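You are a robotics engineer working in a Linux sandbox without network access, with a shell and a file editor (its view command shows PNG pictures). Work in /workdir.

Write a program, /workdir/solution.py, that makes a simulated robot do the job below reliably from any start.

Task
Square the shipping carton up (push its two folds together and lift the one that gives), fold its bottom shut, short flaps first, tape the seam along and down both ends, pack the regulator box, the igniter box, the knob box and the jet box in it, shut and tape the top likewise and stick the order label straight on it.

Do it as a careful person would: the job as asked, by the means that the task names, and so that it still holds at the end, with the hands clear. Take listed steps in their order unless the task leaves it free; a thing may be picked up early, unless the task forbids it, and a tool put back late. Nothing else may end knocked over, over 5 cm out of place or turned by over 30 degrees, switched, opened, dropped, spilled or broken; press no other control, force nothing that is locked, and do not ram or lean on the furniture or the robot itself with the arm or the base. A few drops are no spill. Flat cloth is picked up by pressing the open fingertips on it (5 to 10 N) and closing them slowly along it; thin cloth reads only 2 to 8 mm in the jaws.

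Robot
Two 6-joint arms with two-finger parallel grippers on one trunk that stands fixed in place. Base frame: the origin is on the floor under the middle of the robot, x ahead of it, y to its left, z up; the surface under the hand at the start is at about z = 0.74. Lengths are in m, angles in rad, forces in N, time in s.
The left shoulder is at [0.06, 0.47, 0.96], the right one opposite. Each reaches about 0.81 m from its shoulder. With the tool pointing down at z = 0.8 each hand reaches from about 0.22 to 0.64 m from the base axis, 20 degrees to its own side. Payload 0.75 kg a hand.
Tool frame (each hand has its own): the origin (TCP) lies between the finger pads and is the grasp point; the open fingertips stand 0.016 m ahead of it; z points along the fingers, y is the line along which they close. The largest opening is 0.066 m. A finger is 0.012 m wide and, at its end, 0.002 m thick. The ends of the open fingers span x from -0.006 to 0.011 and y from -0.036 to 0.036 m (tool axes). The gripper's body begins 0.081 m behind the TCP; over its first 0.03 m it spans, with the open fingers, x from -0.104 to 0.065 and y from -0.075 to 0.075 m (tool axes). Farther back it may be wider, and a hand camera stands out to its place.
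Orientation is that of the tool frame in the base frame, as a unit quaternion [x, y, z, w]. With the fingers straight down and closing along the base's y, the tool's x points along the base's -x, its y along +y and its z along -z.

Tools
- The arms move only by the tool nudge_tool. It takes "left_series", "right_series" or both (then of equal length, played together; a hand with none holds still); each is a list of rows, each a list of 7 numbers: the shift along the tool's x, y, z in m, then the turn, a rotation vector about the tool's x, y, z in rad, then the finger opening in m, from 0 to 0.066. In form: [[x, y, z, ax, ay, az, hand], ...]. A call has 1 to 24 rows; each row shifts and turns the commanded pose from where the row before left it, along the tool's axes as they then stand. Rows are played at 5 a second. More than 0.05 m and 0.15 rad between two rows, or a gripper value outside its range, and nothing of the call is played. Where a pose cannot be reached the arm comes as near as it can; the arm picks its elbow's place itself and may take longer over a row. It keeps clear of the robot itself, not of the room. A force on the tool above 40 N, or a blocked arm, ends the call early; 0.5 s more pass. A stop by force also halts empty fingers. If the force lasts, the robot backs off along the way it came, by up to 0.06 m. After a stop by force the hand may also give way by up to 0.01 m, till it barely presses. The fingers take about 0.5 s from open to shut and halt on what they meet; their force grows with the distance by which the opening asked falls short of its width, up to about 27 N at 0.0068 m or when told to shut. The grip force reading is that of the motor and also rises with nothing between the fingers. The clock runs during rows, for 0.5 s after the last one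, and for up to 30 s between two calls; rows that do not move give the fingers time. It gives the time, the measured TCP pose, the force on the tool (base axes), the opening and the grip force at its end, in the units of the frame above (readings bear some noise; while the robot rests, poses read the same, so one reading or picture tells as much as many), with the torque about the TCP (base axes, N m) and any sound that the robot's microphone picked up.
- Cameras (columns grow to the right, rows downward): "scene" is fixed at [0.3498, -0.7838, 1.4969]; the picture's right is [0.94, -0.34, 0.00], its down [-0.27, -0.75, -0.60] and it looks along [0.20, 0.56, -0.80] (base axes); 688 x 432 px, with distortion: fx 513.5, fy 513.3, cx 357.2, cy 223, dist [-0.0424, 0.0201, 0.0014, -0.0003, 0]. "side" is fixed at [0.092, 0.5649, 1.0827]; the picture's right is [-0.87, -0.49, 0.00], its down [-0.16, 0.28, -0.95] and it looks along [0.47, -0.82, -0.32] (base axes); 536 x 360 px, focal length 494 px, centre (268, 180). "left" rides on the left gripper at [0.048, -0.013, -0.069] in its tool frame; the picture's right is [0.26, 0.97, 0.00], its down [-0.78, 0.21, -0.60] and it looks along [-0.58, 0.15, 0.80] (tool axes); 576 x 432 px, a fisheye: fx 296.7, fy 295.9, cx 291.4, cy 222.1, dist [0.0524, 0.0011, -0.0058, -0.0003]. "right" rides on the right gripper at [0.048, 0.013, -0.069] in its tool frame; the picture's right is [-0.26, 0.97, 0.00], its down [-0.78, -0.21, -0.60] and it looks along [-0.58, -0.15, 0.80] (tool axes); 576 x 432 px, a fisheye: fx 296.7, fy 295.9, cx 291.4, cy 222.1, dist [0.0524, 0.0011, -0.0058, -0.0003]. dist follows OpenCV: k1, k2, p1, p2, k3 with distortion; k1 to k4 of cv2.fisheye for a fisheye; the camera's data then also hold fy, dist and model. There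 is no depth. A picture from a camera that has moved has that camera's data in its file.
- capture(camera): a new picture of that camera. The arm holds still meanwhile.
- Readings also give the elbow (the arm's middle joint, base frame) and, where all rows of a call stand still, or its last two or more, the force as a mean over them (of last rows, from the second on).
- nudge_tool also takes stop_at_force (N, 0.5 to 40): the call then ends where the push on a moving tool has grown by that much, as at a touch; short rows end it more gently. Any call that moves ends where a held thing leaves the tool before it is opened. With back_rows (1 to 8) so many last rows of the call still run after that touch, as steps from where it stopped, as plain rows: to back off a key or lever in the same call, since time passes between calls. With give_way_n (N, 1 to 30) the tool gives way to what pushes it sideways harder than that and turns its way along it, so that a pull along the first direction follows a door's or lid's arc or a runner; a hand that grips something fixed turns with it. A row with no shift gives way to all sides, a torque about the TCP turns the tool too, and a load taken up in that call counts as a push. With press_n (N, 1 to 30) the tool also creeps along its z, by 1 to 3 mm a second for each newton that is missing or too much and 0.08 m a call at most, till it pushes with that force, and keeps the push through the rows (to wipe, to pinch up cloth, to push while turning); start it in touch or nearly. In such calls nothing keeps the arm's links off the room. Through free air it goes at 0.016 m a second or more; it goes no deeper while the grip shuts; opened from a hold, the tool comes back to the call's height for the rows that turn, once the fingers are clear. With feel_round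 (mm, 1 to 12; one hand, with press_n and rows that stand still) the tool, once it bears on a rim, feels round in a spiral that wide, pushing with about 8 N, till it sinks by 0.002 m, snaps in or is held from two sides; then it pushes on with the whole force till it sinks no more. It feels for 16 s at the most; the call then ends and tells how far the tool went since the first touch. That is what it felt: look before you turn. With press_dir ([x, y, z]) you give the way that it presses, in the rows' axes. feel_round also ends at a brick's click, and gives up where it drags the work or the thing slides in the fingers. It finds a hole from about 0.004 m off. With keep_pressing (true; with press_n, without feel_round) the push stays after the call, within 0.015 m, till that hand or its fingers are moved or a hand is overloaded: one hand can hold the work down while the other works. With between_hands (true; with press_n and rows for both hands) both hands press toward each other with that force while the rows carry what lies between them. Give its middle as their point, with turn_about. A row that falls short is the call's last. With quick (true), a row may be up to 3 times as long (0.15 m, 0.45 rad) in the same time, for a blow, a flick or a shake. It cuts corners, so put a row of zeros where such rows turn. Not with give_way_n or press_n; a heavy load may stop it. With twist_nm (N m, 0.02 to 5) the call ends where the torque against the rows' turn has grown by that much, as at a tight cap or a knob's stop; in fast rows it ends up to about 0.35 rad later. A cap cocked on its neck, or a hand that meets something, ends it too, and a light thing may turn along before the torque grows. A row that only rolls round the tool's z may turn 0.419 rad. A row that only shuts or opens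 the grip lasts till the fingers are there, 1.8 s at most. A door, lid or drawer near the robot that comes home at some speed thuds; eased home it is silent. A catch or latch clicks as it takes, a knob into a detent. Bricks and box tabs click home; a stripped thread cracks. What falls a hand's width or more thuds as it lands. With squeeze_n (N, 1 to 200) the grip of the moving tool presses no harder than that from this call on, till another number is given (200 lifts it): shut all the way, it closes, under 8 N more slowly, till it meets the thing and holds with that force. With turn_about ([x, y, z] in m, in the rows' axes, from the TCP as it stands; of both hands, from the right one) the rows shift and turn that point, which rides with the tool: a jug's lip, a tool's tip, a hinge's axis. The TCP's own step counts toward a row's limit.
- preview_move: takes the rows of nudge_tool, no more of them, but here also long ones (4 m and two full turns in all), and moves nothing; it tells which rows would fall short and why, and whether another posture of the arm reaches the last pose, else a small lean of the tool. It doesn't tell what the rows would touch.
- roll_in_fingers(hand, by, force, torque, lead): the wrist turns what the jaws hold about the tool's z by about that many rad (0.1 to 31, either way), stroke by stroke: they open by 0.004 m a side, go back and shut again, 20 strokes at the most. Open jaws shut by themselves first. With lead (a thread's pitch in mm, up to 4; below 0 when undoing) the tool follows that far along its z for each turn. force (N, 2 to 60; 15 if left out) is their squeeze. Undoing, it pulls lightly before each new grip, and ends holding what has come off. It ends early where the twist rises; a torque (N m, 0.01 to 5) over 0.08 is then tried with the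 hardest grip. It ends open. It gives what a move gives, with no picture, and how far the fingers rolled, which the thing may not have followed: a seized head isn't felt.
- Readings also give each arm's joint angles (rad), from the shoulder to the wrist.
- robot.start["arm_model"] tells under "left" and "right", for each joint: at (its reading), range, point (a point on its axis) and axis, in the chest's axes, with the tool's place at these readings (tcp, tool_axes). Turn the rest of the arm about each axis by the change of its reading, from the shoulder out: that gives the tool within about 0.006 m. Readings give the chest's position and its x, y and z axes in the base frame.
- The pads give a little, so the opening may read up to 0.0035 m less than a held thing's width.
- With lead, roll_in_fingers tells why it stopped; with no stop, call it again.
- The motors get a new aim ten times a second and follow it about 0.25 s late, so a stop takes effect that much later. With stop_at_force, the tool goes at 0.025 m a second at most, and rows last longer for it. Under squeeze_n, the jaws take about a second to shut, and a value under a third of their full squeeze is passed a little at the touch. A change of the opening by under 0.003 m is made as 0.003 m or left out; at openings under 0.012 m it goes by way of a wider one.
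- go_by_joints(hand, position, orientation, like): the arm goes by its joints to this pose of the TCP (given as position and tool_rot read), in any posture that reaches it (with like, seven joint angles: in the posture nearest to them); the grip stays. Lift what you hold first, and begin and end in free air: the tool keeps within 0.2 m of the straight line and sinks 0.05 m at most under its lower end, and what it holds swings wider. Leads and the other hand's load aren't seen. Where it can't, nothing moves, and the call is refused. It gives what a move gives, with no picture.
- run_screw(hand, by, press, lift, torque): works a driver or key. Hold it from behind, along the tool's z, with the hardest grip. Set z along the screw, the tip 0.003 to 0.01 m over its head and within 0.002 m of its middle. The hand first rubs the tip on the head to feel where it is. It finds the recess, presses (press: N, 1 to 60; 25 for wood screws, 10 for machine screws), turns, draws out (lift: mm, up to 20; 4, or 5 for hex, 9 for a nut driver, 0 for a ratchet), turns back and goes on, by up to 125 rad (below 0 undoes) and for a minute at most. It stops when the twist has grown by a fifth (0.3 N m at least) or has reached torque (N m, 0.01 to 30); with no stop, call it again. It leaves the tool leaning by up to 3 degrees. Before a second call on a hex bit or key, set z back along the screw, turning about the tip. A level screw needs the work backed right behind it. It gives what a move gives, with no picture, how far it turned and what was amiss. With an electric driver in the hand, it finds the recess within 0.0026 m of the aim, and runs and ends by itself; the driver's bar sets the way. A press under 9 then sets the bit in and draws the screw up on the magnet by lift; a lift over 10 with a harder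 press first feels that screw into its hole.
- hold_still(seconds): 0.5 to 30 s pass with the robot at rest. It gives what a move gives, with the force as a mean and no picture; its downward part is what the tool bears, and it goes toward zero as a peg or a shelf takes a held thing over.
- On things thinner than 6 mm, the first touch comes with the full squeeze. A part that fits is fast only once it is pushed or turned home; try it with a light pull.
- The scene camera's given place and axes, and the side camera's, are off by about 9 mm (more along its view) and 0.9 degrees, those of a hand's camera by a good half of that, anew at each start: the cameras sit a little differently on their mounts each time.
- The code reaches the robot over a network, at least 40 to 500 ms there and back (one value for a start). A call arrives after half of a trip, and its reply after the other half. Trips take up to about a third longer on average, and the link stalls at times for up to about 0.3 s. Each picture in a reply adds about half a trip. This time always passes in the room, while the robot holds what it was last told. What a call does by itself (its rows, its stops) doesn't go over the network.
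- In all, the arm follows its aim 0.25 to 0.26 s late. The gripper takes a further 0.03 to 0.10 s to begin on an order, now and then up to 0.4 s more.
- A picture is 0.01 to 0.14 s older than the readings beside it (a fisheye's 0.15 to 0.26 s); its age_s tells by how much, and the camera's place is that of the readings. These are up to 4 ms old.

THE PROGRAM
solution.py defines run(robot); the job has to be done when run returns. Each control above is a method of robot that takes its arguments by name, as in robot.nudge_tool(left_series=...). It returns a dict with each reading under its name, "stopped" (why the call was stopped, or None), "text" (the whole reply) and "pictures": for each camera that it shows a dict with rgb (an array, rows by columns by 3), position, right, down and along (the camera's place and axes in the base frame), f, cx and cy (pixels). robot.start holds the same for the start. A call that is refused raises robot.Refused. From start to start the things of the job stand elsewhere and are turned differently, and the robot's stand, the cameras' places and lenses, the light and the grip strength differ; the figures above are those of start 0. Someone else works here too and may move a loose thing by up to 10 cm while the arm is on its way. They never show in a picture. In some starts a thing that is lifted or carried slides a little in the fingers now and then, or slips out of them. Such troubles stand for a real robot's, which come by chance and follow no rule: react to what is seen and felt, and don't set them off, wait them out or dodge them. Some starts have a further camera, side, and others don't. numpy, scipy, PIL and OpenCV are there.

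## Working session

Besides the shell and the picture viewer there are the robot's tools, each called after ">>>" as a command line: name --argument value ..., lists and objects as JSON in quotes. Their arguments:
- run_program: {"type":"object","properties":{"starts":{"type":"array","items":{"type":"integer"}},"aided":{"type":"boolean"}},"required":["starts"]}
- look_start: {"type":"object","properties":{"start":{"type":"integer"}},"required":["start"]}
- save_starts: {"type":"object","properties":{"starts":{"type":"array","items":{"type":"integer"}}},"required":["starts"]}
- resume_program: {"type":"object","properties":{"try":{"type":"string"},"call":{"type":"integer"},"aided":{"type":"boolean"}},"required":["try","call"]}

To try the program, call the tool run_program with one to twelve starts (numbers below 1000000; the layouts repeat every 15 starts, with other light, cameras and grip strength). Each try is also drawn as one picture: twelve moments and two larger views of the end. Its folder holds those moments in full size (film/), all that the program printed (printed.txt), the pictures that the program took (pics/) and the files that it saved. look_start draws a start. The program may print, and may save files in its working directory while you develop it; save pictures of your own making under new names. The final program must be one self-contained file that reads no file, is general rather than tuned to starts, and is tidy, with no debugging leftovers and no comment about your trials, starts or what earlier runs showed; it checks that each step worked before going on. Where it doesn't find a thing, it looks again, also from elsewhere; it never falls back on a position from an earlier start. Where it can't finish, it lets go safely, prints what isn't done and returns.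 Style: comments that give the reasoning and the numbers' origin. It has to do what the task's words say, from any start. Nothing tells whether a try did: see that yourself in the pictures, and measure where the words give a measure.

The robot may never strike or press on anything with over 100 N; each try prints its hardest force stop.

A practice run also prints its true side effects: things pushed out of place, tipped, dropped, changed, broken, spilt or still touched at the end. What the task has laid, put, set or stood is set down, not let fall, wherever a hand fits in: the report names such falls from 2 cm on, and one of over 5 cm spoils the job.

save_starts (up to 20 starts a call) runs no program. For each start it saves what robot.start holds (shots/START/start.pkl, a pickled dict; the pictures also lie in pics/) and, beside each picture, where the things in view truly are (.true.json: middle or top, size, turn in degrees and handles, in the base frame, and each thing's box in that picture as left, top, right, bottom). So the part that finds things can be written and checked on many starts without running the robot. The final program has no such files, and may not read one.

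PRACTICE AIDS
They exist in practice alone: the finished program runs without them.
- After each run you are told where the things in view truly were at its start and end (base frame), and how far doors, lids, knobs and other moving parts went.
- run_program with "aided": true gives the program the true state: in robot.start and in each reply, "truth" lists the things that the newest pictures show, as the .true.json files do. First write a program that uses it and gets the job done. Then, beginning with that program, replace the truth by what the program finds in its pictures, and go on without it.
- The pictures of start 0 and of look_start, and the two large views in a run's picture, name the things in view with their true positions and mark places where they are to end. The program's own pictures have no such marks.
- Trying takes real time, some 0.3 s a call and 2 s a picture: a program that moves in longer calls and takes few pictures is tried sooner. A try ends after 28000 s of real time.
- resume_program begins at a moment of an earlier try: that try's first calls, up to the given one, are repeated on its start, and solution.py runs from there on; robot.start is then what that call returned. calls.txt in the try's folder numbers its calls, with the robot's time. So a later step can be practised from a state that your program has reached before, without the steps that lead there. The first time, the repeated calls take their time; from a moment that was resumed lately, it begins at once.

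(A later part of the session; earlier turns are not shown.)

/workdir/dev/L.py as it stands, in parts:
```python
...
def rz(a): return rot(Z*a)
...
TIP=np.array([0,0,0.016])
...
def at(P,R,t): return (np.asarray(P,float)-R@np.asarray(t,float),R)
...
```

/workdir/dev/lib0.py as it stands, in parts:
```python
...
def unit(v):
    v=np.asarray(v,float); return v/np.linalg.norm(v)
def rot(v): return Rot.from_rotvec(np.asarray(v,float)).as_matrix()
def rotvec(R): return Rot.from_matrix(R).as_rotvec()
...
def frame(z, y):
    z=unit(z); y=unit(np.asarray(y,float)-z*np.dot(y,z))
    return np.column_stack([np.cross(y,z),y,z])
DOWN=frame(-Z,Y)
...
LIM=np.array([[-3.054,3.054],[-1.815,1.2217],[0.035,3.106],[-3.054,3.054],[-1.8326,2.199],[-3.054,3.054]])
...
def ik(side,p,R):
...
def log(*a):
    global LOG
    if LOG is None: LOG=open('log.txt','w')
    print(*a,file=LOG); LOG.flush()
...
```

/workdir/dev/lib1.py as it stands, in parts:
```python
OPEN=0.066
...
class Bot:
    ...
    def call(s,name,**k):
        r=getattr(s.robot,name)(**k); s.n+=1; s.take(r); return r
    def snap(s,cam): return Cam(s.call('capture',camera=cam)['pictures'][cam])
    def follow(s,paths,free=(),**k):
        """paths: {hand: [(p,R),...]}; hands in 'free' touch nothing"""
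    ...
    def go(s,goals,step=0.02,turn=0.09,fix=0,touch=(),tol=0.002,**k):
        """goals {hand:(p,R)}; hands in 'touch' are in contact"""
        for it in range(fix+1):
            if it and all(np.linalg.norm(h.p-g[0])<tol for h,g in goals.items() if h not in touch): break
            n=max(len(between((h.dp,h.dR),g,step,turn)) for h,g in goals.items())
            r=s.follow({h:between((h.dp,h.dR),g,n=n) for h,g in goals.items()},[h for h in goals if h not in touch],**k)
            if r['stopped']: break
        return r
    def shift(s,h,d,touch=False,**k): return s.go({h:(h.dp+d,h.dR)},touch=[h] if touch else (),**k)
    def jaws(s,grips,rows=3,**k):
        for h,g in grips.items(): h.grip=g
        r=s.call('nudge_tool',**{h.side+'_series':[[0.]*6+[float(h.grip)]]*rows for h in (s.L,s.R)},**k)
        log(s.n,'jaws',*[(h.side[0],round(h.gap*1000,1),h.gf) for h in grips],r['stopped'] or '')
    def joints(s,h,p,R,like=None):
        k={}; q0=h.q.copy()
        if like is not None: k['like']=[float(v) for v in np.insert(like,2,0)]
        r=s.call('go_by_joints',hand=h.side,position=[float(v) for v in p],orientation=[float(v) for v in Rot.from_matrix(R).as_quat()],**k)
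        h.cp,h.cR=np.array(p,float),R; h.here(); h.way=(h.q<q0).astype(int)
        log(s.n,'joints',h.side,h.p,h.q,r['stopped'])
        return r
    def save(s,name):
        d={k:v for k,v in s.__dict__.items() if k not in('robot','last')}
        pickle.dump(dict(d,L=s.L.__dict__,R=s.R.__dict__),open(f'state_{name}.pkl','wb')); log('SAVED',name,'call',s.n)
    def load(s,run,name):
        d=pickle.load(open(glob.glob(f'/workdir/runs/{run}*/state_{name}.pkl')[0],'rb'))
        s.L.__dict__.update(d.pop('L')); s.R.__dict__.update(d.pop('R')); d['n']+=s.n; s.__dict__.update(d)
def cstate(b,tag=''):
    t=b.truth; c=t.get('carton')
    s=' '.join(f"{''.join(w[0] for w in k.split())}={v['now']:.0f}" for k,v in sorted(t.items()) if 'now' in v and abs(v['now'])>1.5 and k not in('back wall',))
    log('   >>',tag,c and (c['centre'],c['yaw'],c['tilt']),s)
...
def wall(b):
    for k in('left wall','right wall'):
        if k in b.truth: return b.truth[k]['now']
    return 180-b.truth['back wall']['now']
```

```bash
cd /workdir; dev/lg . 150; dev/crop 2 1.6 scene 230 150 480 350 4
```

```text
18 l [0.333 0.322 1.03] miss [-1 1 -1] [-0 -0 -0] F [5 -3 2] g 66.1
19 r [0.437 -0.144 0.986] miss [-2 -4 -6] [-2 0 0] F [-7 -2 -4] g 21.7
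20 r [0.439 -0.141 0.991] miss [-0 -1 -1] [-1 -0 1] F [-7 -3 -4] g 21.7
21 r [0.442 -0.136 0.966] miss [3 4 15] [2 -0 -1] F [0 -1 9] g 21.7
 gun [0.467, -0.122, 0.908] [0.744, 1.072] err [-2 19 14] []
22 r [0.342 -0.146 0.964] miss [3 4 14] [2 -2 -1] F [5 2 5] g 21.7
 gun [0.369, -0.132, 0.908] [0.744, 1.073] err [-1 19 14] []
23 r [0.338 -0.148 0.991] miss [-1 2 -1] [-0 0 0] F [1 1 -9] g 21.7
 >> ([0.439, -0.166, 0.742], -84.0, 0) lw=2
UNREACHABLE right [0.5851 -0.1245 0.9805]
25 r [0.578 -0.124 0.989] miss [-7 0 8] [1 -2 -1] F [0 -1 -3] g 21.7 right hand out of reach, approached as far as the arm can: row 13 (row 13: the ar
UNREACHABLE right [0.5851 -0.1245 0.9805]
26 r [0.577 -0.124 0.984] miss [-8 -0 4] [0 -1 -0] F [1 1 -2] g 21.7
UNREACHABLE right [0.5851 -0.1245 0.9385]
27 r [0.577 -0.124 0.95] miss [-8 0 11] [0 -1 -1] F [-9 -4 1] g 21.7
 gun [0.574, -0.116, 0.884] [0.717, 1.051] err [-15 12 9] []
28 r [0.489 -0.134 0.943] miss [-7 0 5] [1 -1 -1] F [9 4 -2] g 22.0
 gun [0.485, -0.122, 0.879] [0.712, 1.046] err [-15 15 4] []
29 r [0.486 -0.135 0.977] miss [-10 -1 -4] [-0 -1 -0] F [0 1 -8] g 22.0
 >> ([0.439, -0.167, 0.742], -84.0, 0) lw=2
JUMP right [0.1882 0.0973 1.9787 -0.6349 0.1463 0.5013] [0.1866 0.0946 1.9749 -0.0273 0.1415 -0.1365]
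31 r [0.558 -0.407 0.987] miss [-13 -0 -5] [2 -1 -0] F [0 0 -1] g 22.0
32 r [0.571 -0.406 0.992] miss [0 -0 0] [0 -0 -0] F [-6 -2 -4] g 22.0
33 r [0.572 -0.404 0.955] miss [1 2 5] [0 -0 1] F [1 -0 1] g 21.7
 gun [0.585, -0.426, 0.897] [0.735, 1.059] err [15 11 3] []
35 r [0.557 -0.259 0.955] miss [1 -2 5] [-0 -1 0] F [-4 -4 -1] g 21.7
 gun [0.57, -0.279, 0.897] [0.735, 1.059] err [16 8 3] []
36 r [0.554 -0.257 0.987] miss [-1 0 -5] [-0 0 0] F [2 1 -9] g 21.7
 >> ([0.436, -0.164, 0.742], -89.0, 0) lw=2 rw=2
38 r [0.564 -0.336 0.989] miss [-0 0 -3] [-0 0 1] F [7 4 -6] g 21.7
39 r [0.564 -0.337 0.992] miss [-0 -0 0] [0 -0 -1] F [1 -1 -6] g 21.7
40 r [0.564 -0.336 0.955] miss [1 0 5] [0 -1 0] F [-0 0 6] g 21.7
 gun [0.578, -0.357, 0.897] [0.735, 1.059] err [15 10 3] []
42 r [0.549 -0.19 0.954] miss [1 -2 4] [-1 -1 0] F [-4 -4 -1] g 21.7
 gun [0.562, -0.21, 0.897] [0.735, 1.059] err [15 8 3] []
43 r [0.548 -0.188 0.988] miss [0 -1 -4] [-1 0 0] F [1 0 -9] g 21.7
 >> ([0.436, -0.164, 0.742], -89.0, 0) lw=2
(640, 800, 3)
```

View /tmp/m.png

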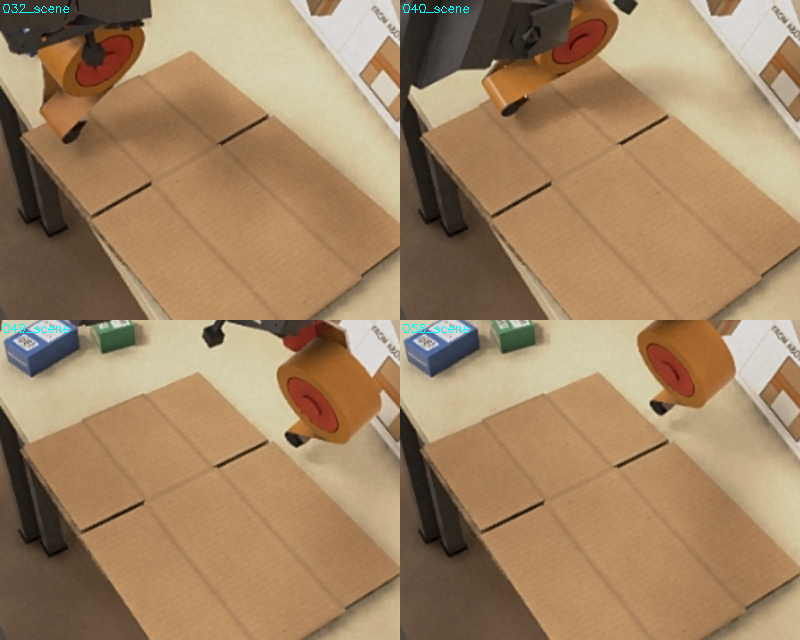

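```bash
cd /workdir; cat > dev/e6.py <<'E'
def run(robot):
    b=Bot(robot); b.load('013','c'); L,R=b.L,b.R; u=b.mem['u']
    def arcp(t): t=np.radians(t); return 0.17*(u*np.cos(t)+Z*np.sin(t))
    P=R.dp-arcp(95); cur=[95]
    def to(t1,off=0.0,st=1.0):
        b.follow({R:[(P+u*off+arcp(t),R.dR) for t in np.linspace(cur[0],t1,int(abs(t1-cur[0])/st)+2)]}); cur[0]=t1; cstate(b,f'cmd {t1}')
    def down():
        for t in (70,55,45,38,30,22): to(t,0.008)
    down()
    to(60,0.002,2); to(95,0.002,2)
    for i in range(3): b.call('hold_still',seconds=30)
    cstate(b); down()
    for i in range(2): b.call('hold_still',seconds=30)
    cstate(b)
E
dev/mk lib0.py cam0.py lib1.py e6.py
```

```text
(no output)
```

>>> resume_program --try "013_start8" --call 19 --aided true

```text
start 8: the program ran to its end; ended at 245 s after 21 calls; force stops 0; side effects: none; picture: runs/021_start8/film.png
truly, at the start (base frame, m): shipping carton middle [0.439, -0.166, 0.742], turned -84.0 degrees; regulator box middle [0.401, 0.112, 0.759], turned -75.0 degrees; shipping carton inside top [0.395, -0.171, 0.828], turned -84.0 degrees; igniter box middle [0.501, 0.209, 0.755], turned 177.0 degrees; knob box middle [0.501, 0.091, 0.759], turned -97.0 degrees; jet box middle [0.434, 0.291, 0.753], turned -87.0 degrees; order label middle [0.668, 0.168, 0.815], turned -108.0 degrees; shipping carton left wall middle [0.436, -0.132, 0.749], turned to 2.0 degrees (shut 90.0, open 0.0); shipping carton left bottom flap middle [0.346, -0.14, 0.749], turned to 0.0 degrees (shut 90.0, open 0.0); shipping carton front bottom flap middle [0.346, -0.176, 0.742], turned to 0.0 degrees (shut 90.0, open 0.0); shipping carton left top flap middle [0.525, -0.123, 0.749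], turned to 0.0 degrees (shut 90.0, open 0.0); shipping carton back wall middle [0.456, -0.336, 0.752], turned to 178.0 degrees (shut 90.0, open 0.0); shipping carton front top flap middle [0.532, -0.157, 0.742], turned to 0.0 degrees (shut 90.0, open 0.0); shipping carton back bottom flap middle [0.363, -0.345, 0.752], turned to 0.0 degrees (shut 90.0, open 0.0); shipping carton right wall middle [0.459, -0.371, 0.745], turned to 2.0 degrees (shut 90.0, open 0.0); shipping carton right bottom flap middle [0.37, -0.379, 0.745], turned to -0.0 degrees (shut 90.0, open 0.0)
truly, at the end (base frame, m): shipping carton middle [0.442, -0.162, 0.742], turned -85.0 degrees; regulator box middle [0.399, 0.121, 0.759], turned -75.0 degrees; shipping carton inside top [0.397, -0.165, 0.828], turned -85.0 degrees; igniter box middle [0.501, 0.209, 0.755], turned 177.0 degrees; knob box middle [0.501, 0.091, 0.759], turned -97.0 degrees; jet box middle [0.434, 0.291, 0.753], turned -87.0 degrees; order label middle [0.668, 0.168, 0.815], turned -108.0 degrees; shipping carton left wall middle [0.437, -0.104, 0.802], turned to 41.9 degrees (shut 90.0, open 0.0); shipping carton right wall middle [0.457, -0.346, 0.799], turned to 41.9 degrees (shut 90.0, open 0.0); shipping carton left top flap middle [0.527, -0.096, 0.802], turned to 0.0 degrees (shut 90.0, open 0.0); shipping carton left bottom flap middle [0.347, -0.111, 0.802], turned to 0.0 degrees (shut 90.0, open 0.0); shipping carton right top flap middle [0.547, -0.338, 0.799], turned to -0.0 degrees (shut 90.0, open 0.0); shipping carton right bottom flap middle [0.368, -0.353, 0.799], turned to -0.0 degrees (shut 90.0, open 0.0); shipping carton front top flap middle [0.535, -0.154, 0.742], turned to 0.0 degrees (shut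 90.0, open 0.0); shipping carton back wall middle [0.452, -0.288, 0.859], turned to 138.1 degrees (shut 90.0, open 0.0); shipping carton front bottom flap middle [0.348, -0.17, 0.742], turned to 0.2 degrees (shut 90.0, open 0.0)
truly, parts that move: shipping carton left wall turns from 90 (shut) to 0 (open) degrees: 2 at the start, 2 to 98.6 on the way, 41.9 at the end; shipping carton left bottom flap turns from 90 (shut) to 0 (open) degrees: 0 at the start, 0 to 0 on the way, 0 at the end; shipping carton front bottom flap turns from 90 (shut) to 0 (open) degrees: 0 at the start, 0 to 0.2 on the way, 0.2 at the end; shipping carton left top flap turns from 90 (shut) to 0 (open) degrees: 0 at the start, 0 to 0 on the way, 0 at the end; shipping carton back wall turns from 90 (shut) to 0 (open) degrees: 178 at the start, 81.4 to 178 on the way, 138.1 at the end; shipping carton front top flap turns from 90 (shut) to 0 (open) degrees: 0 at the start, 0 to 0.1 on the way, 0 at the end; shipping carton back bottom flap turns from 90 (shut) to 0 (open) degrees: 0 at the start, 0 to 0 on the way, 0 at the end; shipping carton right wall turns from 90 (shut) to 0 (open) degrees: 2 at the start, 2 to 98.6 on the way, 41.9 at the end
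```

```bash
cd /workdir; dev/lg '>>'
```

```text
 >> cmd 70 ([0.442, -0.163, 0.742], -85.0, 0) lw=71 rw=71
 >> cmd 55 ([0.442, -0.162, 0.742], -85.0, 0) lw=55 rw=55
 >> cmd 45 ([0.442, -0.162, 0.742], -85.0, 0) lw=45 rw=45
 >> cmd 38 ([0.442, -0.161, 0.742], -85.0, 0) lw=37 rw=37
 >> cmd 30 ([0.442, -0.161, 0.742], -85.0, 0) lw=33 rw=33
 >> cmd 22 ([0.442, -0.161, 0.742], -85.0, 0) lw=33 rw=33
 >> cmd 60 ([0.442, -0.162, 0.742], -85.0, 0) lw=63 rw=63
 >> cmd 95 ([0.44, -0.164, 0.743], -86.0, 1) lw=98 rw=98
 >> ([0.441, -0.164, 0.742], -86.0, 0) lw=99 rw=99
 >> cmd 70 ([0.441, -0.163, 0.742], -86.0, 0) lw=71 rw=71
 >> cmd 55 ([0.442, -0.162, 0.742], -85.0, 0) lw=55 rw=55
 >> cmd 45 ([0.442, -0.162, 0.742], -85.0, 0) lw=45 rw=45
 >> cmd 38 ([0.442, -0.162, 0.742], -85.0, 0) lw=42 rw=42
 >> cmd 30 ([0.442, -0.162, 0.742], -85.0, 0) lw=42 rw=42
 >> cmd 22 ([0.442, -0.162, 0.742], -85.0, 0) lw=42 rw=42
 >> ([0.442, -0.162, 0.742], -85.0, 0) lw=42 rw=42
```

```bash
cd /workdir; cat > dev/e6.py <<'E'
def run(robot):
    b=Bot(robot); b.load('013','c'); L,R=b.L,b.R; u=b.mem['u']
    def arcp(t): t=np.radians(t); return 0.17*(u*np.cos(t)+Z*np.sin(t))
    P=R.dp-arcp(95); cur=[95]
    def to(t1,off=0.0,st=1.0):
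        b.follow({R:[(P+u*off+arcp(t),R.dR) for t in np.linspace(cur[0],t1,int(abs(t1-cur[0])/st)+2)]}); cur[0]=t1
    for n in (0,0,0,0,1,4,10,20):
        to(28,0.008,2); log('>> rest',wall(b)); 
        to(95,0.002,3); log('>> held',wall(b),n*30)
        for i in range(n): b.call('hold_still',seconds=30)
    to(28,0.008,2); log('>> rest',wall(b)); 
E
dev/mk lib0.py cam0.py lib1.py e6.py
```

```text
(no output)
```

>>> resume_program --try "013_start8" --call 19 --aided true

```text
start 8: the program ran to its end; ended at 1234 s after 69 calls; force stops 0; side effects: none; picture: runs/022_start8/film.png
truly, at the start (base frame, m): shipping carton middle [0.439, -0.166, 0.742], turned -84.0 degrees; regulator box middle [0.401, 0.112, 0.759], turned -75.0 degrees; shipping carton inside top [0.395, -0.171, 0.828], turned -84.0 degrees; igniter box middle [0.501, 0.209, 0.755], turned 177.0 degrees; knob box middle [0.501, 0.091, 0.759], turned -97.0 degrees; jet box middle [0.434, 0.291, 0.753], turned -87.0 degrees; order label middle [0.668, 0.168, 0.815], turned -108.0 degrees; shipping carton left wall middle [0.436, -0.132, 0.749], turned to 2.0 degrees (shut 90.0, open 0.0); shipping carton left bottom flap middle [0.346, -0.14, 0.749], turned to 0.0 degrees (shut 90.0, open 0.0); shipping carton front bottom flap middle [0.346, -0.176, 0.742], turned to 0.0 degrees (shut 90.0, open 0.0); shipping carton left top flap middle [0.525, -0.123, 0.749], turned to 0.0 degrees (shut 90.0, open 0.0); shipping carton back wall middle [0.456, -0.336, 0.752], turned to 178.0 degrees (shut 90.0, open 0.0); shipping carton front top flap middle [0.532, -0.157, 0.742], turned to 0.0 degrees (shut 90.0, open 0.0); shipping carton back bottom flap middle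 [0.363, -0.345, 0.752], turned to 0.0 degrees (shut 90.0, open 0.0); shipping carton right wall middle [0.459, -0.371, 0.745], turned to 2.0 degrees (shut 90.0, open 0.0); shipping carton right bottom flap middle [0.37, -0.379, 0.745], turned to -0.0 degrees (shut 90.0, open 0.0)
truly, at the end (base frame, m): shipping carton middle [0.439, -0.162, 0.742], turned -84.0 degrees; regulator box middle [0.399, 0.121, 0.759], turned -75.0 degrees; shipping carton inside top [0.395, -0.166, 0.828], turned -84.0 degrees; igniter box middle [0.501, 0.209, 0.755], turned 177.0 degrees; knob box middle [0.501, 0.091, 0.759], turned -97.0 degrees; jet box middle [0.434, 0.291, 0.753], turned -87.0 degrees; order label middle [0.668, 0.168, 0.815], turned -108.0 degrees; shipping carton left wall middle [0.434, -0.106, 0.8], turned to 40.1 degrees (shut 90.0, open 0.0); shipping carton right wall middle [0.457, -0.347, 0.797], turned to 40.1 degrees (shut 90.0, open 0.0); shipping carton left top flap middle [0.524, -0.097, 0.8], turned to -0.0 degrees (shut 90.0, open 0.0); shipping carton right top flap middle [0.547, -0.338, 0.797], turned to 0.0 degrees (shut 90.0, open 0.0); shipping carton left bottom flap middle [0.344, -0.115, 0.8], turned to -0.0 degrees (shut 90.0, open 0.0); shipping carton right bottom flap middle [0.368, -0.356, 0.797], turned to 0.0 degrees (shut 90.0, open 0.0); shipping carton back wall middle [0.452, -0.291, 0.855], turned to 139.9 degrees (shut 90.0, open 0.0); shipping carton front top flap middle [0.533, -0.153, 0.742], turned to 0.0 degrees (shut 90.0, open 0.0); shipping carton front bottom flap middle [0.346, -0.171, 0.742], turned to 0.0 degrees (shut 90.0, open 0.0)
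truly, parts that move: shipping carton left wall turns from 90 (shut) to 0 (open) degrees: 2 at the start, 2 to 99.4 on the way, 40.1 at the end; shipping carton left bottom flap turns from 90 (shut) to 0 (open) degrees: 0 at the start, 0 to 0 on the way, -0 at the end; shipping carton front bottom flap turns from 90 (shut) to 0 (open) degrees: 0 at the start, 0 to 0.4 on the way, 0 at the end; shipping carton left top flap turns from 90 (shut) to 0 (open) degrees: 0 at the start, 0 to 0 on the way, -0 at the end; shipping carton back wall turns from 90 (shut) to 0 (open) degrees: 178 at the start, 80.6 to 178 on the way, 139.9 at the end; shipping carton front top flap turns from 90 (shut) to 0 (open) degrees: 0 at the start, 0 to 0.1 on the way, 0 at the end; shipping carton back bottom flap turns from 90 (shut) to 0 (open) degrees: 0 at the start, 0 to 0.1 on the way, 0.1 at the end; shipping carton right wall turns from 90 (shut) to 0 (open) degrees: 2 at the start, 2 to 99.4 on the way, 40.1 at the end
```

```bash
cd /workdir; dev/lg '>>'
```

```text
>> rest 32.3
>> held 97.3 0
>> rest 29.0
>> held 98.1 0
>> rest 37.8
>> held 98.0 0
>> rest 39.0
>> held 97.9 0
>> rest 39.9
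>> held 97.9 30
>> rest 40.7
>> held 98.0 120
>> rest 40.7
>> held 97.8 300
>> rest 41.1
>> held 98.2 600
>> rest 40.1
```

```bash
cd /workdir/dev; cat >> lib1.py <<'E'
def chain(side,poses,margin=0.05):
    """joint paths that run through all poses without a jump"""
    out=[]
    for q in ik(side,*poses[0]):
        qs=[q]
        for p,R in poses[1:]:
            c=ik(side,p,R)
            if not c: break
            q=min(c,key=lambda k:np.abs(k-q).sum())
            if np.abs(q-qs[-1]).max()>0.9: break
            qs.append(q)
        else:
            if np.all(np.array(qs)>LIM[:,0]+margin) and np.all(np.array(qs)<LIM[:,1]-margin): out.append(np.array(qs))
    return out
def cpose(b):
    """true carton: front wall centre, axes u, v (to the top), n (inward), wall angle"""
    t=b.truth; v=u=None
    for k in('left wall','right wall','back wall'):
        if k in t: v=-unit(t[k]['axis'])
    for k,s in(('front bottom flap',-1),('front top flap',1),('back bottom flap',1),('back top flap',-1)):
        if k in t: u=s*unit(t[k]['axis'])
    u=unit(u-v*(u@v)); return np.array(t['carton']['centre']),u,v,np.cross(u,v),wall(b)
E
cat > e9.py <<'E'
def run(robot):
    b=Bot(robot); L,R=b.L,b.R; L.grip=0; R.grip=0.04
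    O,u,v,n,th=cpose(b); log(O,u,v,n,th); a=np.radians(th); w=u*np.cos(a)+n*np.sin(a)
    b.shift(L,-u*0.02+Z*0.12); b.shift(L,-u*0.15+Z*0.1); b.shift(R,Z*0.12+u*0.05)
    P=O+w*0.168-v*0.112
    C=O+w*0.084
    best=None
    for yaw in (30,45,15,60):
      for s in (1,-1):
        k=np.radians(yaw); R0=frame(v*np.cos(k)-u*np.sin(k),s*n)
        def pose(f,lift=0.02):
            M=rot(-u*np.radians(f)); c=C.copy(); 
            low=min((M@(q-C))[2] for q in (O+v*0.136,O-v*0.136,O+v*0.136+w*0.168))
            c[2]=0.742-low+lift*np.sin(np.radians(2*f))
            return c+M@(P-C),M@R0
        path=[pose(f) for f in np.arange(0,90.1,3)]
        pre=[(P-R0[:,2]*0.06+Z*0.1,R0),(P-R0[:,2]*0.06,R0)]
        ch=chain('right',pre+path); log(yaw,s,[(c[0].round(1),c[-1].round(1)) for c in ch])
        if ch and best is None: best=(ch[0],pre,path)
    ch,pre,path=best
    b.joints(R,*pre[0],like=ch[0]); b.go({R:pre[1]},fix=1); b.go({R:path[0]},step=0.01,fix=1); cstate(b); b.jaws({R:0}); cstate(b); b.snap('scene'); b.save('a')
    for i in range(0,30,6):
        b.follow({R:path[i+1:i+7]}); cstate(b)
    b.snap('scene'); b.jaws({R:0.03}); cstate(b); b.go({R:(R.dp-R.dR[:,2]*0.07,R.dR)}); b.snap('scene'); cstate(b); log(cpose(b)); b.save('b')
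E
./mk lib0.py cam0.py lib1.py e9.py; tail -2 ../runs/016_start8/calls.txt
```

```text
30 64.6 s nudge_tool
31 64.7 s capture
```

>>> resume_program --try "016_start8" --call 31 --aided true

```text
start 8: the program ran to its end; ended at 95 s after 18 calls; force stops 0; side effects: none; picture: runs/023_start8/film.png
truly, at the start (base frame, m): shipping carton middle [0.439, -0.166, 0.742], turned -84.0 degrees; regulator box middle [0.401, 0.112, 0.759], turned -75.0 degrees; shipping carton inside top [0.395, -0.171, 0.828], turned -84.0 degrees; igniter box middle [0.501, 0.209, 0.755], turned 177.0 degrees; knob box middle [0.501, 0.091, 0.759], turned -97.0 degrees; jet box middle [0.434, 0.291, 0.753], turned -87.0 degrees; order label middle [0.668, 0.168, 0.815], turned -108.0 degrees; shipping carton left wall middle [0.436, -0.132, 0.749], turned to 2.0 degrees (shut 90.0, open 0.0); shipping carton left bottom flap middle [0.346, -0.14, 0.749], turned to 0.0 degrees (shut 90.0, open 0.0); shipping carton front bottom flap middle [0.346, -0.176, 0.742], turned to 0.0 degrees (shut 90.0, open 0.0); shipping carton left top flap middle [0.525, -0.123, 0.749], turned to 0.0 degrees (shut 90.0, open 0.0); shipping carton back wall middle [0.456, -0.336, 0.752], turned to 178.0 degrees (shut 90.0, open 0.0); shipping carton front top flap middle [0.532, -0.157, 0.742], turned to 0.0 degrees (shut 90.0, open 0.0); shipping carton back bottom flap middle [0.363, -0.345, 0.752], turned to 0.0 degrees (shut 90.0, open 0.0); shipping carton right wall middle [0.459, -0.371, 0.745], turned to 2.0 degrees (shut 90.0, open 0.0); shipping carton right bottom flap middle [0.37, -0.379, 0.745], turned to -0.0 degrees (shut 90.0, open 0.0)
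truly, at the end (base frame, m): shipping carton middle [0.509, -0.128, 0.742], turned -98.0 degrees; regulator box middle [0.395, 0.129, 0.759], turned -79.0 degrees; igniter box middle [0.501, 0.209, 0.755], turned 177.0 degrees; knob box middle [0.501, 0.091, 0.759], turned -97.0 degrees; jet box middle [0.434, 0.291, 0.753], turned -87.0 degrees; order label middle [0.668, 0.168, 0.815], turned -108.0 degrees; shipping carton back wall middle [0.493, -0.239, 0.873], turned to 131.6 degrees (shut 90.0, open 0.0); shipping carton back top flap middle [0.586, -0.253, 0.873], turned to 0.0 degrees (shut 90.0, open 0.0); shipping carton back bottom flap middle [0.4, -0.226, 0.871], turned to 1.6 degrees (shut 90.0, open 0.0); shipping carton right wall middle [0.483, -0.304, 0.806], turned to 48.4 degrees (shut 90.0, open 0.0); shipping carton right top flap middle [0.572, -0.317, 0.806], turned to -0.0 degrees (shut 90.0, open 0.0); shipping carton left bottom flap middle [0.429, -0.051, 0.809], turned to 0.0 degrees (shut 90.0, open 0.0); shipping carton right bottom flap middle [0.394, -0.291, 0.806], turned to -0.2 degrees (shut 90.0, open 0.0); shipping carton left wall middle [0.518, -0.063, 0.809], turned to 48.4 degrees (shut 90.0, open 0.0); shipping carton left top flap middle [0.607, -0.076, 0.809], turned to 0.0 degrees (shut 90.0, open 0.0); shipping carton front bottom flap middle [0.416, -0.114, 0.742], turned to 0.2 degrees (shut 90.0, open 0.0)
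truly, parts that move: shipping carton left wall turns from 90 (shut) to 0 (open) degrees: 2 at the start, 2 to 135 on the way, 48.4 at the end; shipping carton left bottom flap turns from 90 (shut) to 0 (open) degrees: 0 at the start, 0 to 0 on the way, 0 at the end; shipping carton front bottom flap turns from 90 (shut) to 0 (open) degrees: 0 at the start, 0 to 0.2 on the way, 0.2 at the end; shipping carton left top flap turns from 90 (shut) to 0 (open) degrees: 0 at the start, 0 to 0 on the way, 0 at the end; shipping carton back wall turns from 90 (shut) to 0 (open) degrees: 178 at the start, 45 to 178 on the way, 131.6 at the end; shipping carton front top flap turns from 90 (shut) to 0 (open) degrees: 0 at the start, 0 to 1.3 on the way, 1.2 at the end; shipping carton back bottom flap turns from 90 (shut) to 0 (open) degrees: 0 at the start, 0 to 2.3 on the way, 1.6 at the end; shipping carton right wall turns from 90 (shut) to 0 (open) degrees: 2 at the start, 2 to 135 on the way, 48.4 at the end
```

```bash
cd /workdir; dev/lg . 170; dev/crop 3 1.2 scene 130 60 500 380 3
```

```text
[0.446 -0.161 0.742] [0.0698 -0.9976 0] [0.9976 0.0698 -0] [0 0 1] 50.4
1 l [0.421 -0.009 0.862] miss [-9 -1 -14] [1 0 -1] F [5 -7 -4] g 0.0
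2 l [0.41 0.14 0.962] miss [-0 -0 -0] [-0 -0 0] F [5 -4 -2] g 0.0
3 r [0.477 -0.524 0.989] miss [0 -1 11] [-0 -1 0] F [1 -0 -4] g 39.9
30 1 []
30 -1 []
45 1 [(array([-0 , -0.1, 3 , 2.3, 1.4, -1.4]), array([0.1, 0.4, 1.4, 0.8, 1.3, 1.4]))]
45 -1 []
15 1 []
15 -1 [(array([1.3, -0.1, 3 , -2.2, 1.4, 1.4]), array([0.3, 0.5, 1.2, 0.3, 1.4, -1.3]))]
60 1 [(array([-0.2, 0.1, 2.8, 1.8, 1.5, -1.3]), array([0.1, 0.5, 1.5, 1.1, 1.4, 1.2]))]
60 -1 [(array([-0.2, 0.1, 2.8, -1.4, -1.5, -1.3]), array([0.1, 0.5, 1.5, -2.1, -1.4, 1.2]))]
4 joints right [0.3043 -0.321 0.9656] [-0.0151 -0.0383 2.9604 2.2561 1.4122 -1.3855] None
5 r [0.302 -0.322 0.911] miss [-1 -1 40] [-1 2 -0] F [-1 -0 5] g 39.9 right hand out of reach, approached as far as the arm can: row 3 (row 3: the arm would meet the robo
6 r [0.302 -0.322 0.911] miss [-0 -1 40] [-1 2 -0] F [-1 -1 5] g 39.9 right hand out of reach, approached as far as the arm can: row 1 (row 1: the arm would meet the robo
7 r [0.342 -0.276 0.871] miss [1 -0 -0] [0 -0 -0] F [-2 -1 6] g 39.9
 >> ([0.508, -0.128, 0.742], -98.0, 0) bbf=2 lw=38 rw=38
8 jaws ('r', 0.0, 25.0) 
 >> ([0.508, -0.128, 0.742], -98.0, 0) bbf=2 lw=46 rw=46
SAVED a call 9
10 r [0.366 -0.274 0.954] miss [-2 -0 -0] [-0 0 0] F [0 1 -5] g 0.0
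 >> ([0.509, -0.128, 0.742], -98.0, 0) bbf=2 lw=48 rw=48
11 r [0.4 -0.273 1.012] miss [-1 -2 0] [-0 -0 -0] F [1 -0 -4] g 0.0
 >> ([0.509, -0.128, 0.742], -98.0, 0) bbf=2 lw=48 rw=48
12 r [0.438 -0.269 1.036] miss [-2 -0 -1] [-0 -0 0] F [-5 -0 -1] g 0.0
 >> ([0.509, -0.128, 0.742], -98.0, 0) bbf=2 lw=48 rw=48
13 r [0.478 -0.266 1.029] miss [-2 -0 -1] [-0 -0 -0] F [-6 1 -0] g 0.0
 >> ([0.509, -0.128, 0.742], -98.0, 0) bbf=2 lw=48 rw=48
14 r [0.517 -0.264 0.991] miss [-1 -1 1] [-0 -0 0] F [-8 -0 -2] g 0.0
 >> ([0.509, -0.128, 0.742], -98.0, 0) bbf=2 lw=48 rw=48
16 jaws ('r', 30.0, 0.2) 
 >> ([0.509, -0.128, 0.742], -98.0, 0) bbf=2 lw=48 rw=48
17 r [0.52 -0.313 1.039] miss [-1 -0 -0] [0 0 0] F [1 0 -4] g 30.0
 >> ([0.509, -0.128, 0.742], -98.0, 0) bbf=2 lw=48 rw=48
(array([0.509, -0.128, 0.742]), array([-0.14 , -0.9901, 0]), array([0.9901, -0.14 , -0]), array([0., 0., 1]), 48.4)
SAVED b call 18
(384, 1332, 3)
```

View /tmp/m.png

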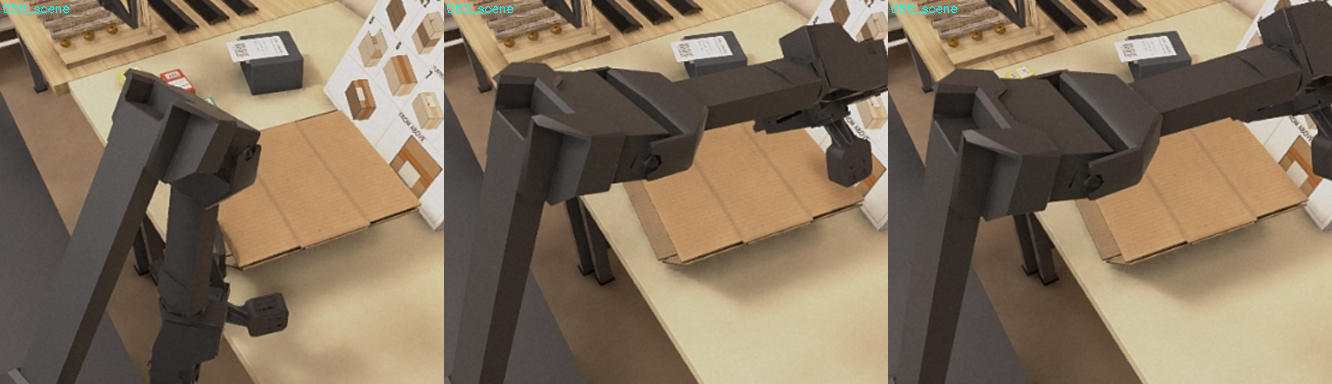

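```bash
cd /workdir; grep -h "meet" runs/023*/log.txt | cut -c90-; cat > dev/e10.py <<'E'
def run(robot):
    b=Bot(robot); L,R=b.L,b.R
    b.shift(L,Y*0.25)
    def pv(h,p,Rr):
        r=robot.preview_move(**{h.side+'_series':[[*map(float,h.cR.T@(p-h.cp)),*map(float,rotvec(h.cR.T@Rr)),0.03]]}); return r
    r=pv(R,np.array([0.30,-0.32,0.87]),frame([1,1,0],Z)); log(r)
    for nm,Rr,xs in (('down',DOWN,(0.1,0.15,0.2,0.25)),('fwd45',frame([1,0,-1],Y),(0.25,0.3,0.35)),('fwd20',frame([1,0,-0.36],Y),(0.3,0.35,0.4)),('fwd0',frame([1,0,0],Z),(0.3,0.35,0.4,0.45)),('left',frame([0,1,0],Z),(0.2,0.25,0.3))):
        for x in xs:
            for y in (-0.25,-0.1):
                r=pv(R,np.array([x,y,1.0]),Rr); 
                t=robot.preview_move(right_series=[[*map(float,R.cR.T@(np.array([x,y,1.0])-R.cp)),*map(float,rotvec(R.cR.T@Rr)),0.03]]+[[*map(float,Rr.T@(-Z*0.02)),0,0,0,0.03]]*12)['text']
                log(nm,x,y,t[:200].replace('\n',' '))
E
dev/mk lib0.py cam0.py lib1.py e10.py
```

```text
hand out of reach, approached as far as the arm can: row 3 (row 3: the arm would meet the robot's body; short by 0.007 m and 0.0 rad)
hand out of reach, approached as far as the arm can: row 1 (row 1: the arm would meet the robot's body; short by 0.02 m and 0.017 rad)
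```

>>> run_program --starts '[8]'

```text
start 8: the program ran to its end; ended at 11 s after 70 calls; force stops 0; side effects: none; picture: runs/024_start8/film.png
truly, at the start (base frame, m): shipping carton middle [0.439, -0.166, 0.742], turned -84.0 degrees; regulator box middle [0.401, 0.112, 0.759], turned -75.0 degrees; shipping carton inside top [0.395, -0.171, 0.828], turned -84.0 degrees; igniter box middle [0.501, 0.209, 0.755], turned 177.0 degrees; knob box middle [0.501, 0.091, 0.759], turned -97.0 degrees; jet box middle [0.434, 0.291, 0.753], turned -87.0 degrees; order label middle [0.668, 0.168, 0.815], turned -108.0 degrees; shipping carton left wall middle [0.436, -0.132, 0.749], turned to 2.0 degrees (shut 90.0, open 0.0); shipping carton left bottom flap middle [0.346, -0.14, 0.749], turned to 0.0 degrees (shut 90.0, open 0.0); shipping carton front bottom flap middle [0.346, -0.176, 0.742], turned to 0.0 degrees (shut 90.0, open 0.0); shipping carton left top flap middle [0.525, -0.123, 0.749], turned to 0.0 degrees (shut 90.0, open 0.0); shipping carton back wall middle [0.456, -0.336, 0.752], turned to 178.0 degrees (shut 90.0, open 0.0); shipping carton front top flap middle [0.532, -0.157, 0.742], turned to 0.0 degrees (shut 90.0, open 0.0); shipping carton back bottom flap middle [0.363, -0.345, 0.752], turned to 0.0 degrees (shut 90.0, open 0.0); shipping carton right wall middle [0.459, -0.371, 0.745], turned to 2.0 degrees (shut 90.0, open 0.0); shipping carton right bottom flap middle [0.37, -0.379, 0.745], turned to -0.0 degrees (shut 90.0, open 0.0)
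truly, at the end (base frame, m): shipping carton middle [0.439, -0.166, 0.742], turned -84.0 degrees; regulator box middle [0.401, 0.112, 0.759], turned -75.0 degrees; shipping carton inside top [0.395, -0.171, 0.828], turned -84.0 degrees; igniter box middle [0.501, 0.209, 0.755], turned 177.0 degrees; knob box middle [0.501, 0.091, 0.759], turned -97.0 degrees; jet box middle [0.434, 0.291, 0.753], turned -87.0 degrees; order label middle [0.668, 0.168, 0.815], turned -108.0 degrees; shipping carton left wall middle [0.436, -0.132, 0.749], turned to 2.0 degrees (shut 90.0, open 0.0); shipping carton left bottom flap middle [0.346, -0.14, 0.749], turned to 0.0 degrees (shut 90.0, open 0.0); shipping carton front bottom flap middle [0.346, -0.176, 0.742], turned to 0.0 degrees (shut 90.0, open 0.0); shipping carton left top flap middle [0.525, -0.123, 0.749], turned to 0.0 degrees (shut 90.0, open 0.0); shipping carton front top flap middle [0.532, -0.157, 0.742], turned to 0.0 degrees (shut 90.0, open 0.0); shipping carton back wall middle [0.456, -0.336, 0.752], turned to 178.0 degrees (shut 90.0, open 0.0); shipping carton back bottom flap middle [0.363, -0.345, 0.752], turned to 0.0 degrees (shut 90.0, open 0.0); brass thumb nut middle [0.354, 0.493, 0.761], turned -90.0 degrees; brass thumb nut middle [0.41, 0.493, 0.761], turned -90.0 degrees
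truly, parts that move: shipping carton left wall turns from 90 (shut) to 0 (open) degrees: 2 at the start, 2 to 2 on the way, 2 at the end; shipping carton left bottom flap turns from 90 (shut) to 0 (open) degrees: 0 at the start, 0 to 0 on the way, 0 at the end; shipping carton front bottom flap turns from 90 (shut) to 0 (open) degrees: 0 at the start, 0 to 0 on the way, 0 at the end; shipping carton left top flap turns from 90 (shut) to 0 (open) degrees: 0 at the start, 0 to 0 on the way, 0 at the end; shipping carton back wall turns from 90 (shut) to 0 (open) degrees: 178 at the start, 178 to 178 on the way, 178 at the end; shipping carton front top flap turns from 90 (shut) to 0 (open) degrees: 0 at the start, 0 to 0 on the way, 0 at the end; shipping carton back bottom flap turns from 90 (shut) to 0 (open) degrees: 0 at the start, 0 to 0 on the way, 0 at the end; shipping carton right wall turns from 90 (shut) to 0 (open) degrees: 2 at the start, 2 to 2 on the way, 2 at the end
```

```bash
cd /workdir; dev/lg . 900 | head -2;  dev/lg . 130 | tail -n +3
```

```text
1 l [0.332 0.372 1.03] miss [-1 1 -1] [-0 0 0] F [5 -3 2] g 66.1
{'stopped': None, 'text': "right hand would fall short: row 1 (row 1: the arm would meet the robot's body; short by 0.019 m and 0.175 rad; no clear posture reaches the last pose from here; it does with the tool turned by [-0.14, 0.122, 0.192] rad about the base axes)", 'right hand would fall short': "row 1 (row 1: the arm would meet the robot's body; short by 0.019 m and 0.175 rad; no clear posture reaches the last pose from here; it does with the tool turned by [-0.14, 0.122, 0.192] rad about the base axes)", 'pictures': {}}
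down 0.1 -0.25 right hand would fall short: row 9, 10, 11, 12, 13 (row 9: the arm would meet the robot's body; short by 0.011 m an
down 0.1 -0.1 right hand would fall short: row 9, 10, 11, 12, 13 (row 9: the arm would meet the robot's body; short by 0.009 m and
down 0.15 -0.25 right hand would fall short: row 9, 10, 11, 12, 13 (row 9: the arm would meet the robot's body; short by 0.01 m an
down 0.15 -0.1 right hand would fall short: row 9, 10, 11, 12, 13 (row 9: the arm would meet the robot's body; short by 0.009 m an
down 0.2 -0.25 right hand would fall short: row 12, 13 (row 12: the arm would meet the robot's body; short by 0.007 m and 0.0 rad;
down 0.2 -0.1 right hand would fall short: row 12, 13 (row 12: the arm would meet the robot's body; short by 0.005 m and 0.0 rad; 
down 0.25 -0.25 every row is in reach
down 0.25 -0.1 every row is in reach
fwd45 0.25 -0.25 right hand would fall short: row 11, 12, 13 (row 11: the arm would meet the robot's body; short by 0.022 m and 0.
fwd45 0.25 -0.1 right hand would fall short: row 11, 12, 13 (row 11: the arm would meet the robot's body; short by 0.02 m and 0.0 
fwd45 0.3 -0.25 every row is in reach
fwd45 0.3 -0.1 every row is in reach
fwd45 0.35 -0.25 every row is in reach
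fwd45 0.35 -0.1 every row is in reach
fwd20 0.3 -0.25 right hand would fall short: row 11, 12, 13 (row 11: joint 6 at its end (1 is at the shoulder); short by 0.021 m a
fwd20 0.3 -0.1 right hand would fall short: row 11, 12, 13 (row 11: the arm would meet the robot's body; short by 0.021 m and 0.0 
fwd20 0.35 -0.25 right hand would fall short: row 12, 13 (row 12: joint 6 at its end (1 is at the shoulder); short by 0.021 m and 
fwd20 0.35 -0.1 right hand would fall short: row 12, 13 (row 12: the arm would meet the robot's body; short by 0.022 m and 0.0 rad
fwd20 0.4 -0.25 right hand would fall short: row 13 (row 13: joint 6 at its end (1 is at the shoulder); short by 0.011 m and 0.017
fwd20 0.4 -0.1 every row is in reach
fwd0 0.3 -0.25 right hand would fall short: row 1, 2, 3, 4, 5, 6, 7, 8, 9, 10, 11, 12, 13 (row 1: joint 6 at its end (1 is at the 
fwd0 0.3 -0.1 right hand would fall short: row 1, 2, 3, 4, 5, 6, 7, 8, 9, 10, 11, 12, 13 (row 1: joint 6 at its end (1 is at the s
fwd0 0.35 -0.25 right hand would fall short: row 1, 2, 3, 4, 5, 6, 7, 8, 9, 10, 11, 12, 13 (row 1: joint 6 at its end (1 is at the
fwd0 0.35 -0.1 right hand would fall short: row 1, 2, 3, 4, 5, 6, 7, 8, 9, 10, 11, 12, 13 (row 1: joint 6 at its end (1 is at the 
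fwd0 0.4 -0.25 right hand would fall short: row 1, 2, 3, 4, 5, 6, 7, 8, 9, 10, 11, 12, 13 (row 1: joint 6 at its end (1 is at the 
fwd0 0.4 -0.1 right hand would fall short: row 1, 2, 3, 4, 5, 6, 7, 8, 9, 10, 11, 12, 13 (row 1: joint 6 at its end (1 is at the s
fwd0 0.45 -0.25 right hand would fall short: row 1, 2, 3, 4, 5, 6, 7, 8, 9, 10, 11, 12, 13 (row 1: joint 6 at its end (1 is at the
fwd0 0.45 -0.1 right hand would fall short: row 1, 2, 3, 4, 5, 6, 7, 8, 9, 10, 11, 12, 13 (row 1: joint 6 at its end (1 is at the 
left 0.2 -0.25 right hand would fall short: row 7, 8, 9, 10, 11, 12, 13 (row 7: the arm would meet the robot's body; short by 0.01
left 0.2 -0.1 right hand would fall short: row 7, 8, 9, 10, 11, 12, 13 (row 7: the arm would meet the robot's body; short by 0.01 
left 0.25 -0.25 every row is in reach
left 0.25 -0.1 every row is in reach
left 0.3 -0.25 every row is in reach
left 0.3 -0.1 every row is in reach
```

```bash
cd /workdir/dev; cat > e11.py <<'E'
def run(robot):
    b=Bot(robot); L,R=b.L,b.R; L.grip=0
    b.snap('scene'); O,u,v,n,th=cpose(b); log(O,u,v,n,th); O[2]=0.74
    def arc(t,s): t=np.radians(t); return O+0.12*u+s*(u*np.cos(t)+Z*np.sin(t))+0.002*Z
    def RR(g,s=1): g=np.radians(g); return frame(-u*np.cos(g)-Z*np.sin(g),s*v)
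    C=O+Z*0.12
    def turned(pose,f,up):
        M=rot(-u*np.radians(f)); return C+Z*up+M@(pose[0]-C),M@pose[1]
    fs=np.arange(0,90.1,3); ups=np.interp(fs,[0,15,45,80,90],[0,0.04,0.07,0.05,0.018])
    for s in (1,-1):
        log('R',s,RR(10,s)[:,0],[(c[0].round(1),c[-1].round(1)) for c in chain('right',[turned(at(arc(90,0.12),RR(10,s),TIP),f,k) for f,k in zip(fs,ups)])])
        log('L',s,[(c[0].round(1),c[-1].round(1)) for c in chain('left',[turned(at(C-0.12*u,frame(u,s*Z),TIP),f,k) for f,k in zip(fs,ups)])])
    log(L.q,R.q)
E
./mk lib0.py cam0.py lib1.py e11.py; cat > /tmp/t.py <<'E'
import sys; sys.path.insert(0,'/workdir/dev')
from L import *
O=np.array([0.442,-0.162,0.74]); u=rz(np.radians(-85))@X; v=np.cross(Z,u)
def arc(t,s): t=np.radians(t); return O+0.12*u+s*(u*np.cos(t)+Z*np.sin(t))+0.002*Z
def RR(g,s=1): g=np.radians(g); return frame(-u*np.cos(g)-Z*np.sin(g),s*v)
C=O+Z*0.12
def turned(pose,f,up):
    M=rot(-u*np.radians(f)); return C+Z*up+M@(pose[0]-C),M@pose[1]
fs=np.arange(0,90.1,3); ups=np.interp(fs,[0,15,45,80,90],[0,0.04,0.07,0.05,0.018])
for s in (1,-1):
    print('R',s,RR(10,s)[:,0],[(c[0].round(1),c[-1].round(1)) for c in chain('right',[turned(at(arc(90,0.12),RR(10,s),TIP),f,k) for f,k in zip(fs,ups)])])
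    print('L',s,frame(u,s*Z)[:,0],[(c[0].round(1),c[-1].round(1)) for c in chain('left',[turned(at(C-0.12*u,frame(u,s*Z),TIP),f,k) for f,k in zip(fs,ups)])])
E
cat lib0.py cam0.py lib1.py > L.py; python3 /tmp/t.py
```

```text
R 1 [-0.0151  0.173   0.9848] [(array([-0.1,  0.7,  1.8,  1.4,  1.5,  0.6]), array([-0. ,  0.8,  1.6,  1.3,  1.8,  2.2])), (array([-0.1,  0.7,  1.8, -1.8, -1.5, -2.5]), array([-0. ,  0.8,  1.6, -1.8, -1.8, -0.9]))]
L 1 [ 0.9962  0.0872 -0.    ] [(array([ 0.7,  0.9,  1.6, -0.9, -1.1, -1.1]), array([ 0.7,  0.9,  1.6, -0.9, -1.1,  0.5]))]
R -1 [ 0.0151 -0.173  -0.9848] [(array([-0.1,  0.7,  1.8,  1.4,  1.5, -2.5]), array([-0. ,  0.8,  1.6,  1.3,  1.8, -0.9])), (array([-0.1,  0.7,  1.8, -1.8, -1.5,  0.6]), array([-0. ,  0.8,  1.6, -1.8, -1.8,  2.2]))]
L -1 [-0.9962 -0.0872  0.    ] [(array([ 0.7,  0.9,  1.6,  2.2,  1.1, -1.1]), array([0.7, 0.9, 1.6, 2.2, 1.1, 0.5]))]
```

```bash
cd /workdir/dev; cat > e11.py <<'E'
def run(robot):
    b=Bot(robot); L,R=b.L,b.R; L.grip=0; R.grip=0.045
    b.snap('scene'); O,u,v,n,th=cpose(b); log(O,u,v,n,th); O[2]=0.74
    def arc(t,s=0.12): t=np.radians(t); return O+0.12*u+s*(u*np.cos(t)+Z*np.sin(t))+0.002*Z
    def RR(g,s=-1): g=np.radians(g); return frame(-u*np.cos(g)-Z*np.sin(g),s*v)
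    RL=frame(u,Z)
    b.shift(R,Z*0.08+u*0.02)
    b.joints(R,*at(arc(th)+u*0.1+Z*0.15,RR(15),TIP),like=[-0.1,0.7,1.8,1.4,1.5,-2.5])
    b.go({R:at(arc(th)+u*0.1,RR(15),TIP)},fix=1); cstate(b)
    b.go({R:at(arc(th)+u*0.01,RR(15),TIP)},step=0.01); cstate(b); b.snap('scene')
    for t0,t1 in ((th,50),(50,62)):
        b.follow({R:[at(arc(t),RR(15),TIP) for t in np.linspace(t0,t1,10)]}); cstate(b)
    b.go({L:(L.dp-u*0.03+Z*0.14,L.dR)}); cstate(b); L.grip=OPEN
    O,u,v,n,th=cpose(b); O[2]=0.74; C=O+Z*0.12
    b.go({L:(L.dp-u*0.08+Z*0.06,L.dR)})
    b.joints(L,*at(C-0.16*u+Z*0.08,RL,TIP),like=[0.7,0.9,1.6,-0.9,-1.1,-1.1])
    b.go({L:at(C-0.13*u,RL,TIP)},fix=1); cstate(b); b.snap('scene'); b.save('a')
    for k in (0.012,0.0,-0.006):
        b.go({L:at(C-(0.12+k)*u,RL,TIP),R:at(C+(0.12+k)*u,RR(5),TIP)},touch=[L,R],step=0.004); cstate(b)
    b.snap('scene'); b.save('b')
    def turned(pose,f,up):
        M=rot(-u*np.radians(f)); return C+Z*up+M@(pose[0]-C),M@pose[1]
    fs=np.arange(0,90.1,3); ups=np.interp(fs,[0,15,45,80,90],[0,0.05,0.08,0.06,0.04])
    pl,pr=(L.dp,L.dR),(R.dp,R.dR)
    for i in range(0,30,10):
        b.follow({h:[turned(p,f,k) for f,k in zip(fs[i+1:i+11],ups[i+1:i+11])] for h,p in((L,pl),(R,pr))}); cstate(b)
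    b.snap('scene'); b.save('c')
    b.go({h:(h.dp-Z*0.026,h.dR) for h in (L,R)},touch=[L,R],step=0.004); cstate(b); b.save('d')
    for i in range(3):
        b.go({L:(L.dp-u*0.015,L.dR),R:(R.dp+u*0.015,R.dR)},touch=[L,R],step=0.003); cstate(b)
    b.snap('scene'); b.save('e'); log(cpose(b))
E
./mk lib0.py cam0.py lib1.py e11.py
```

```text
(no output)
```

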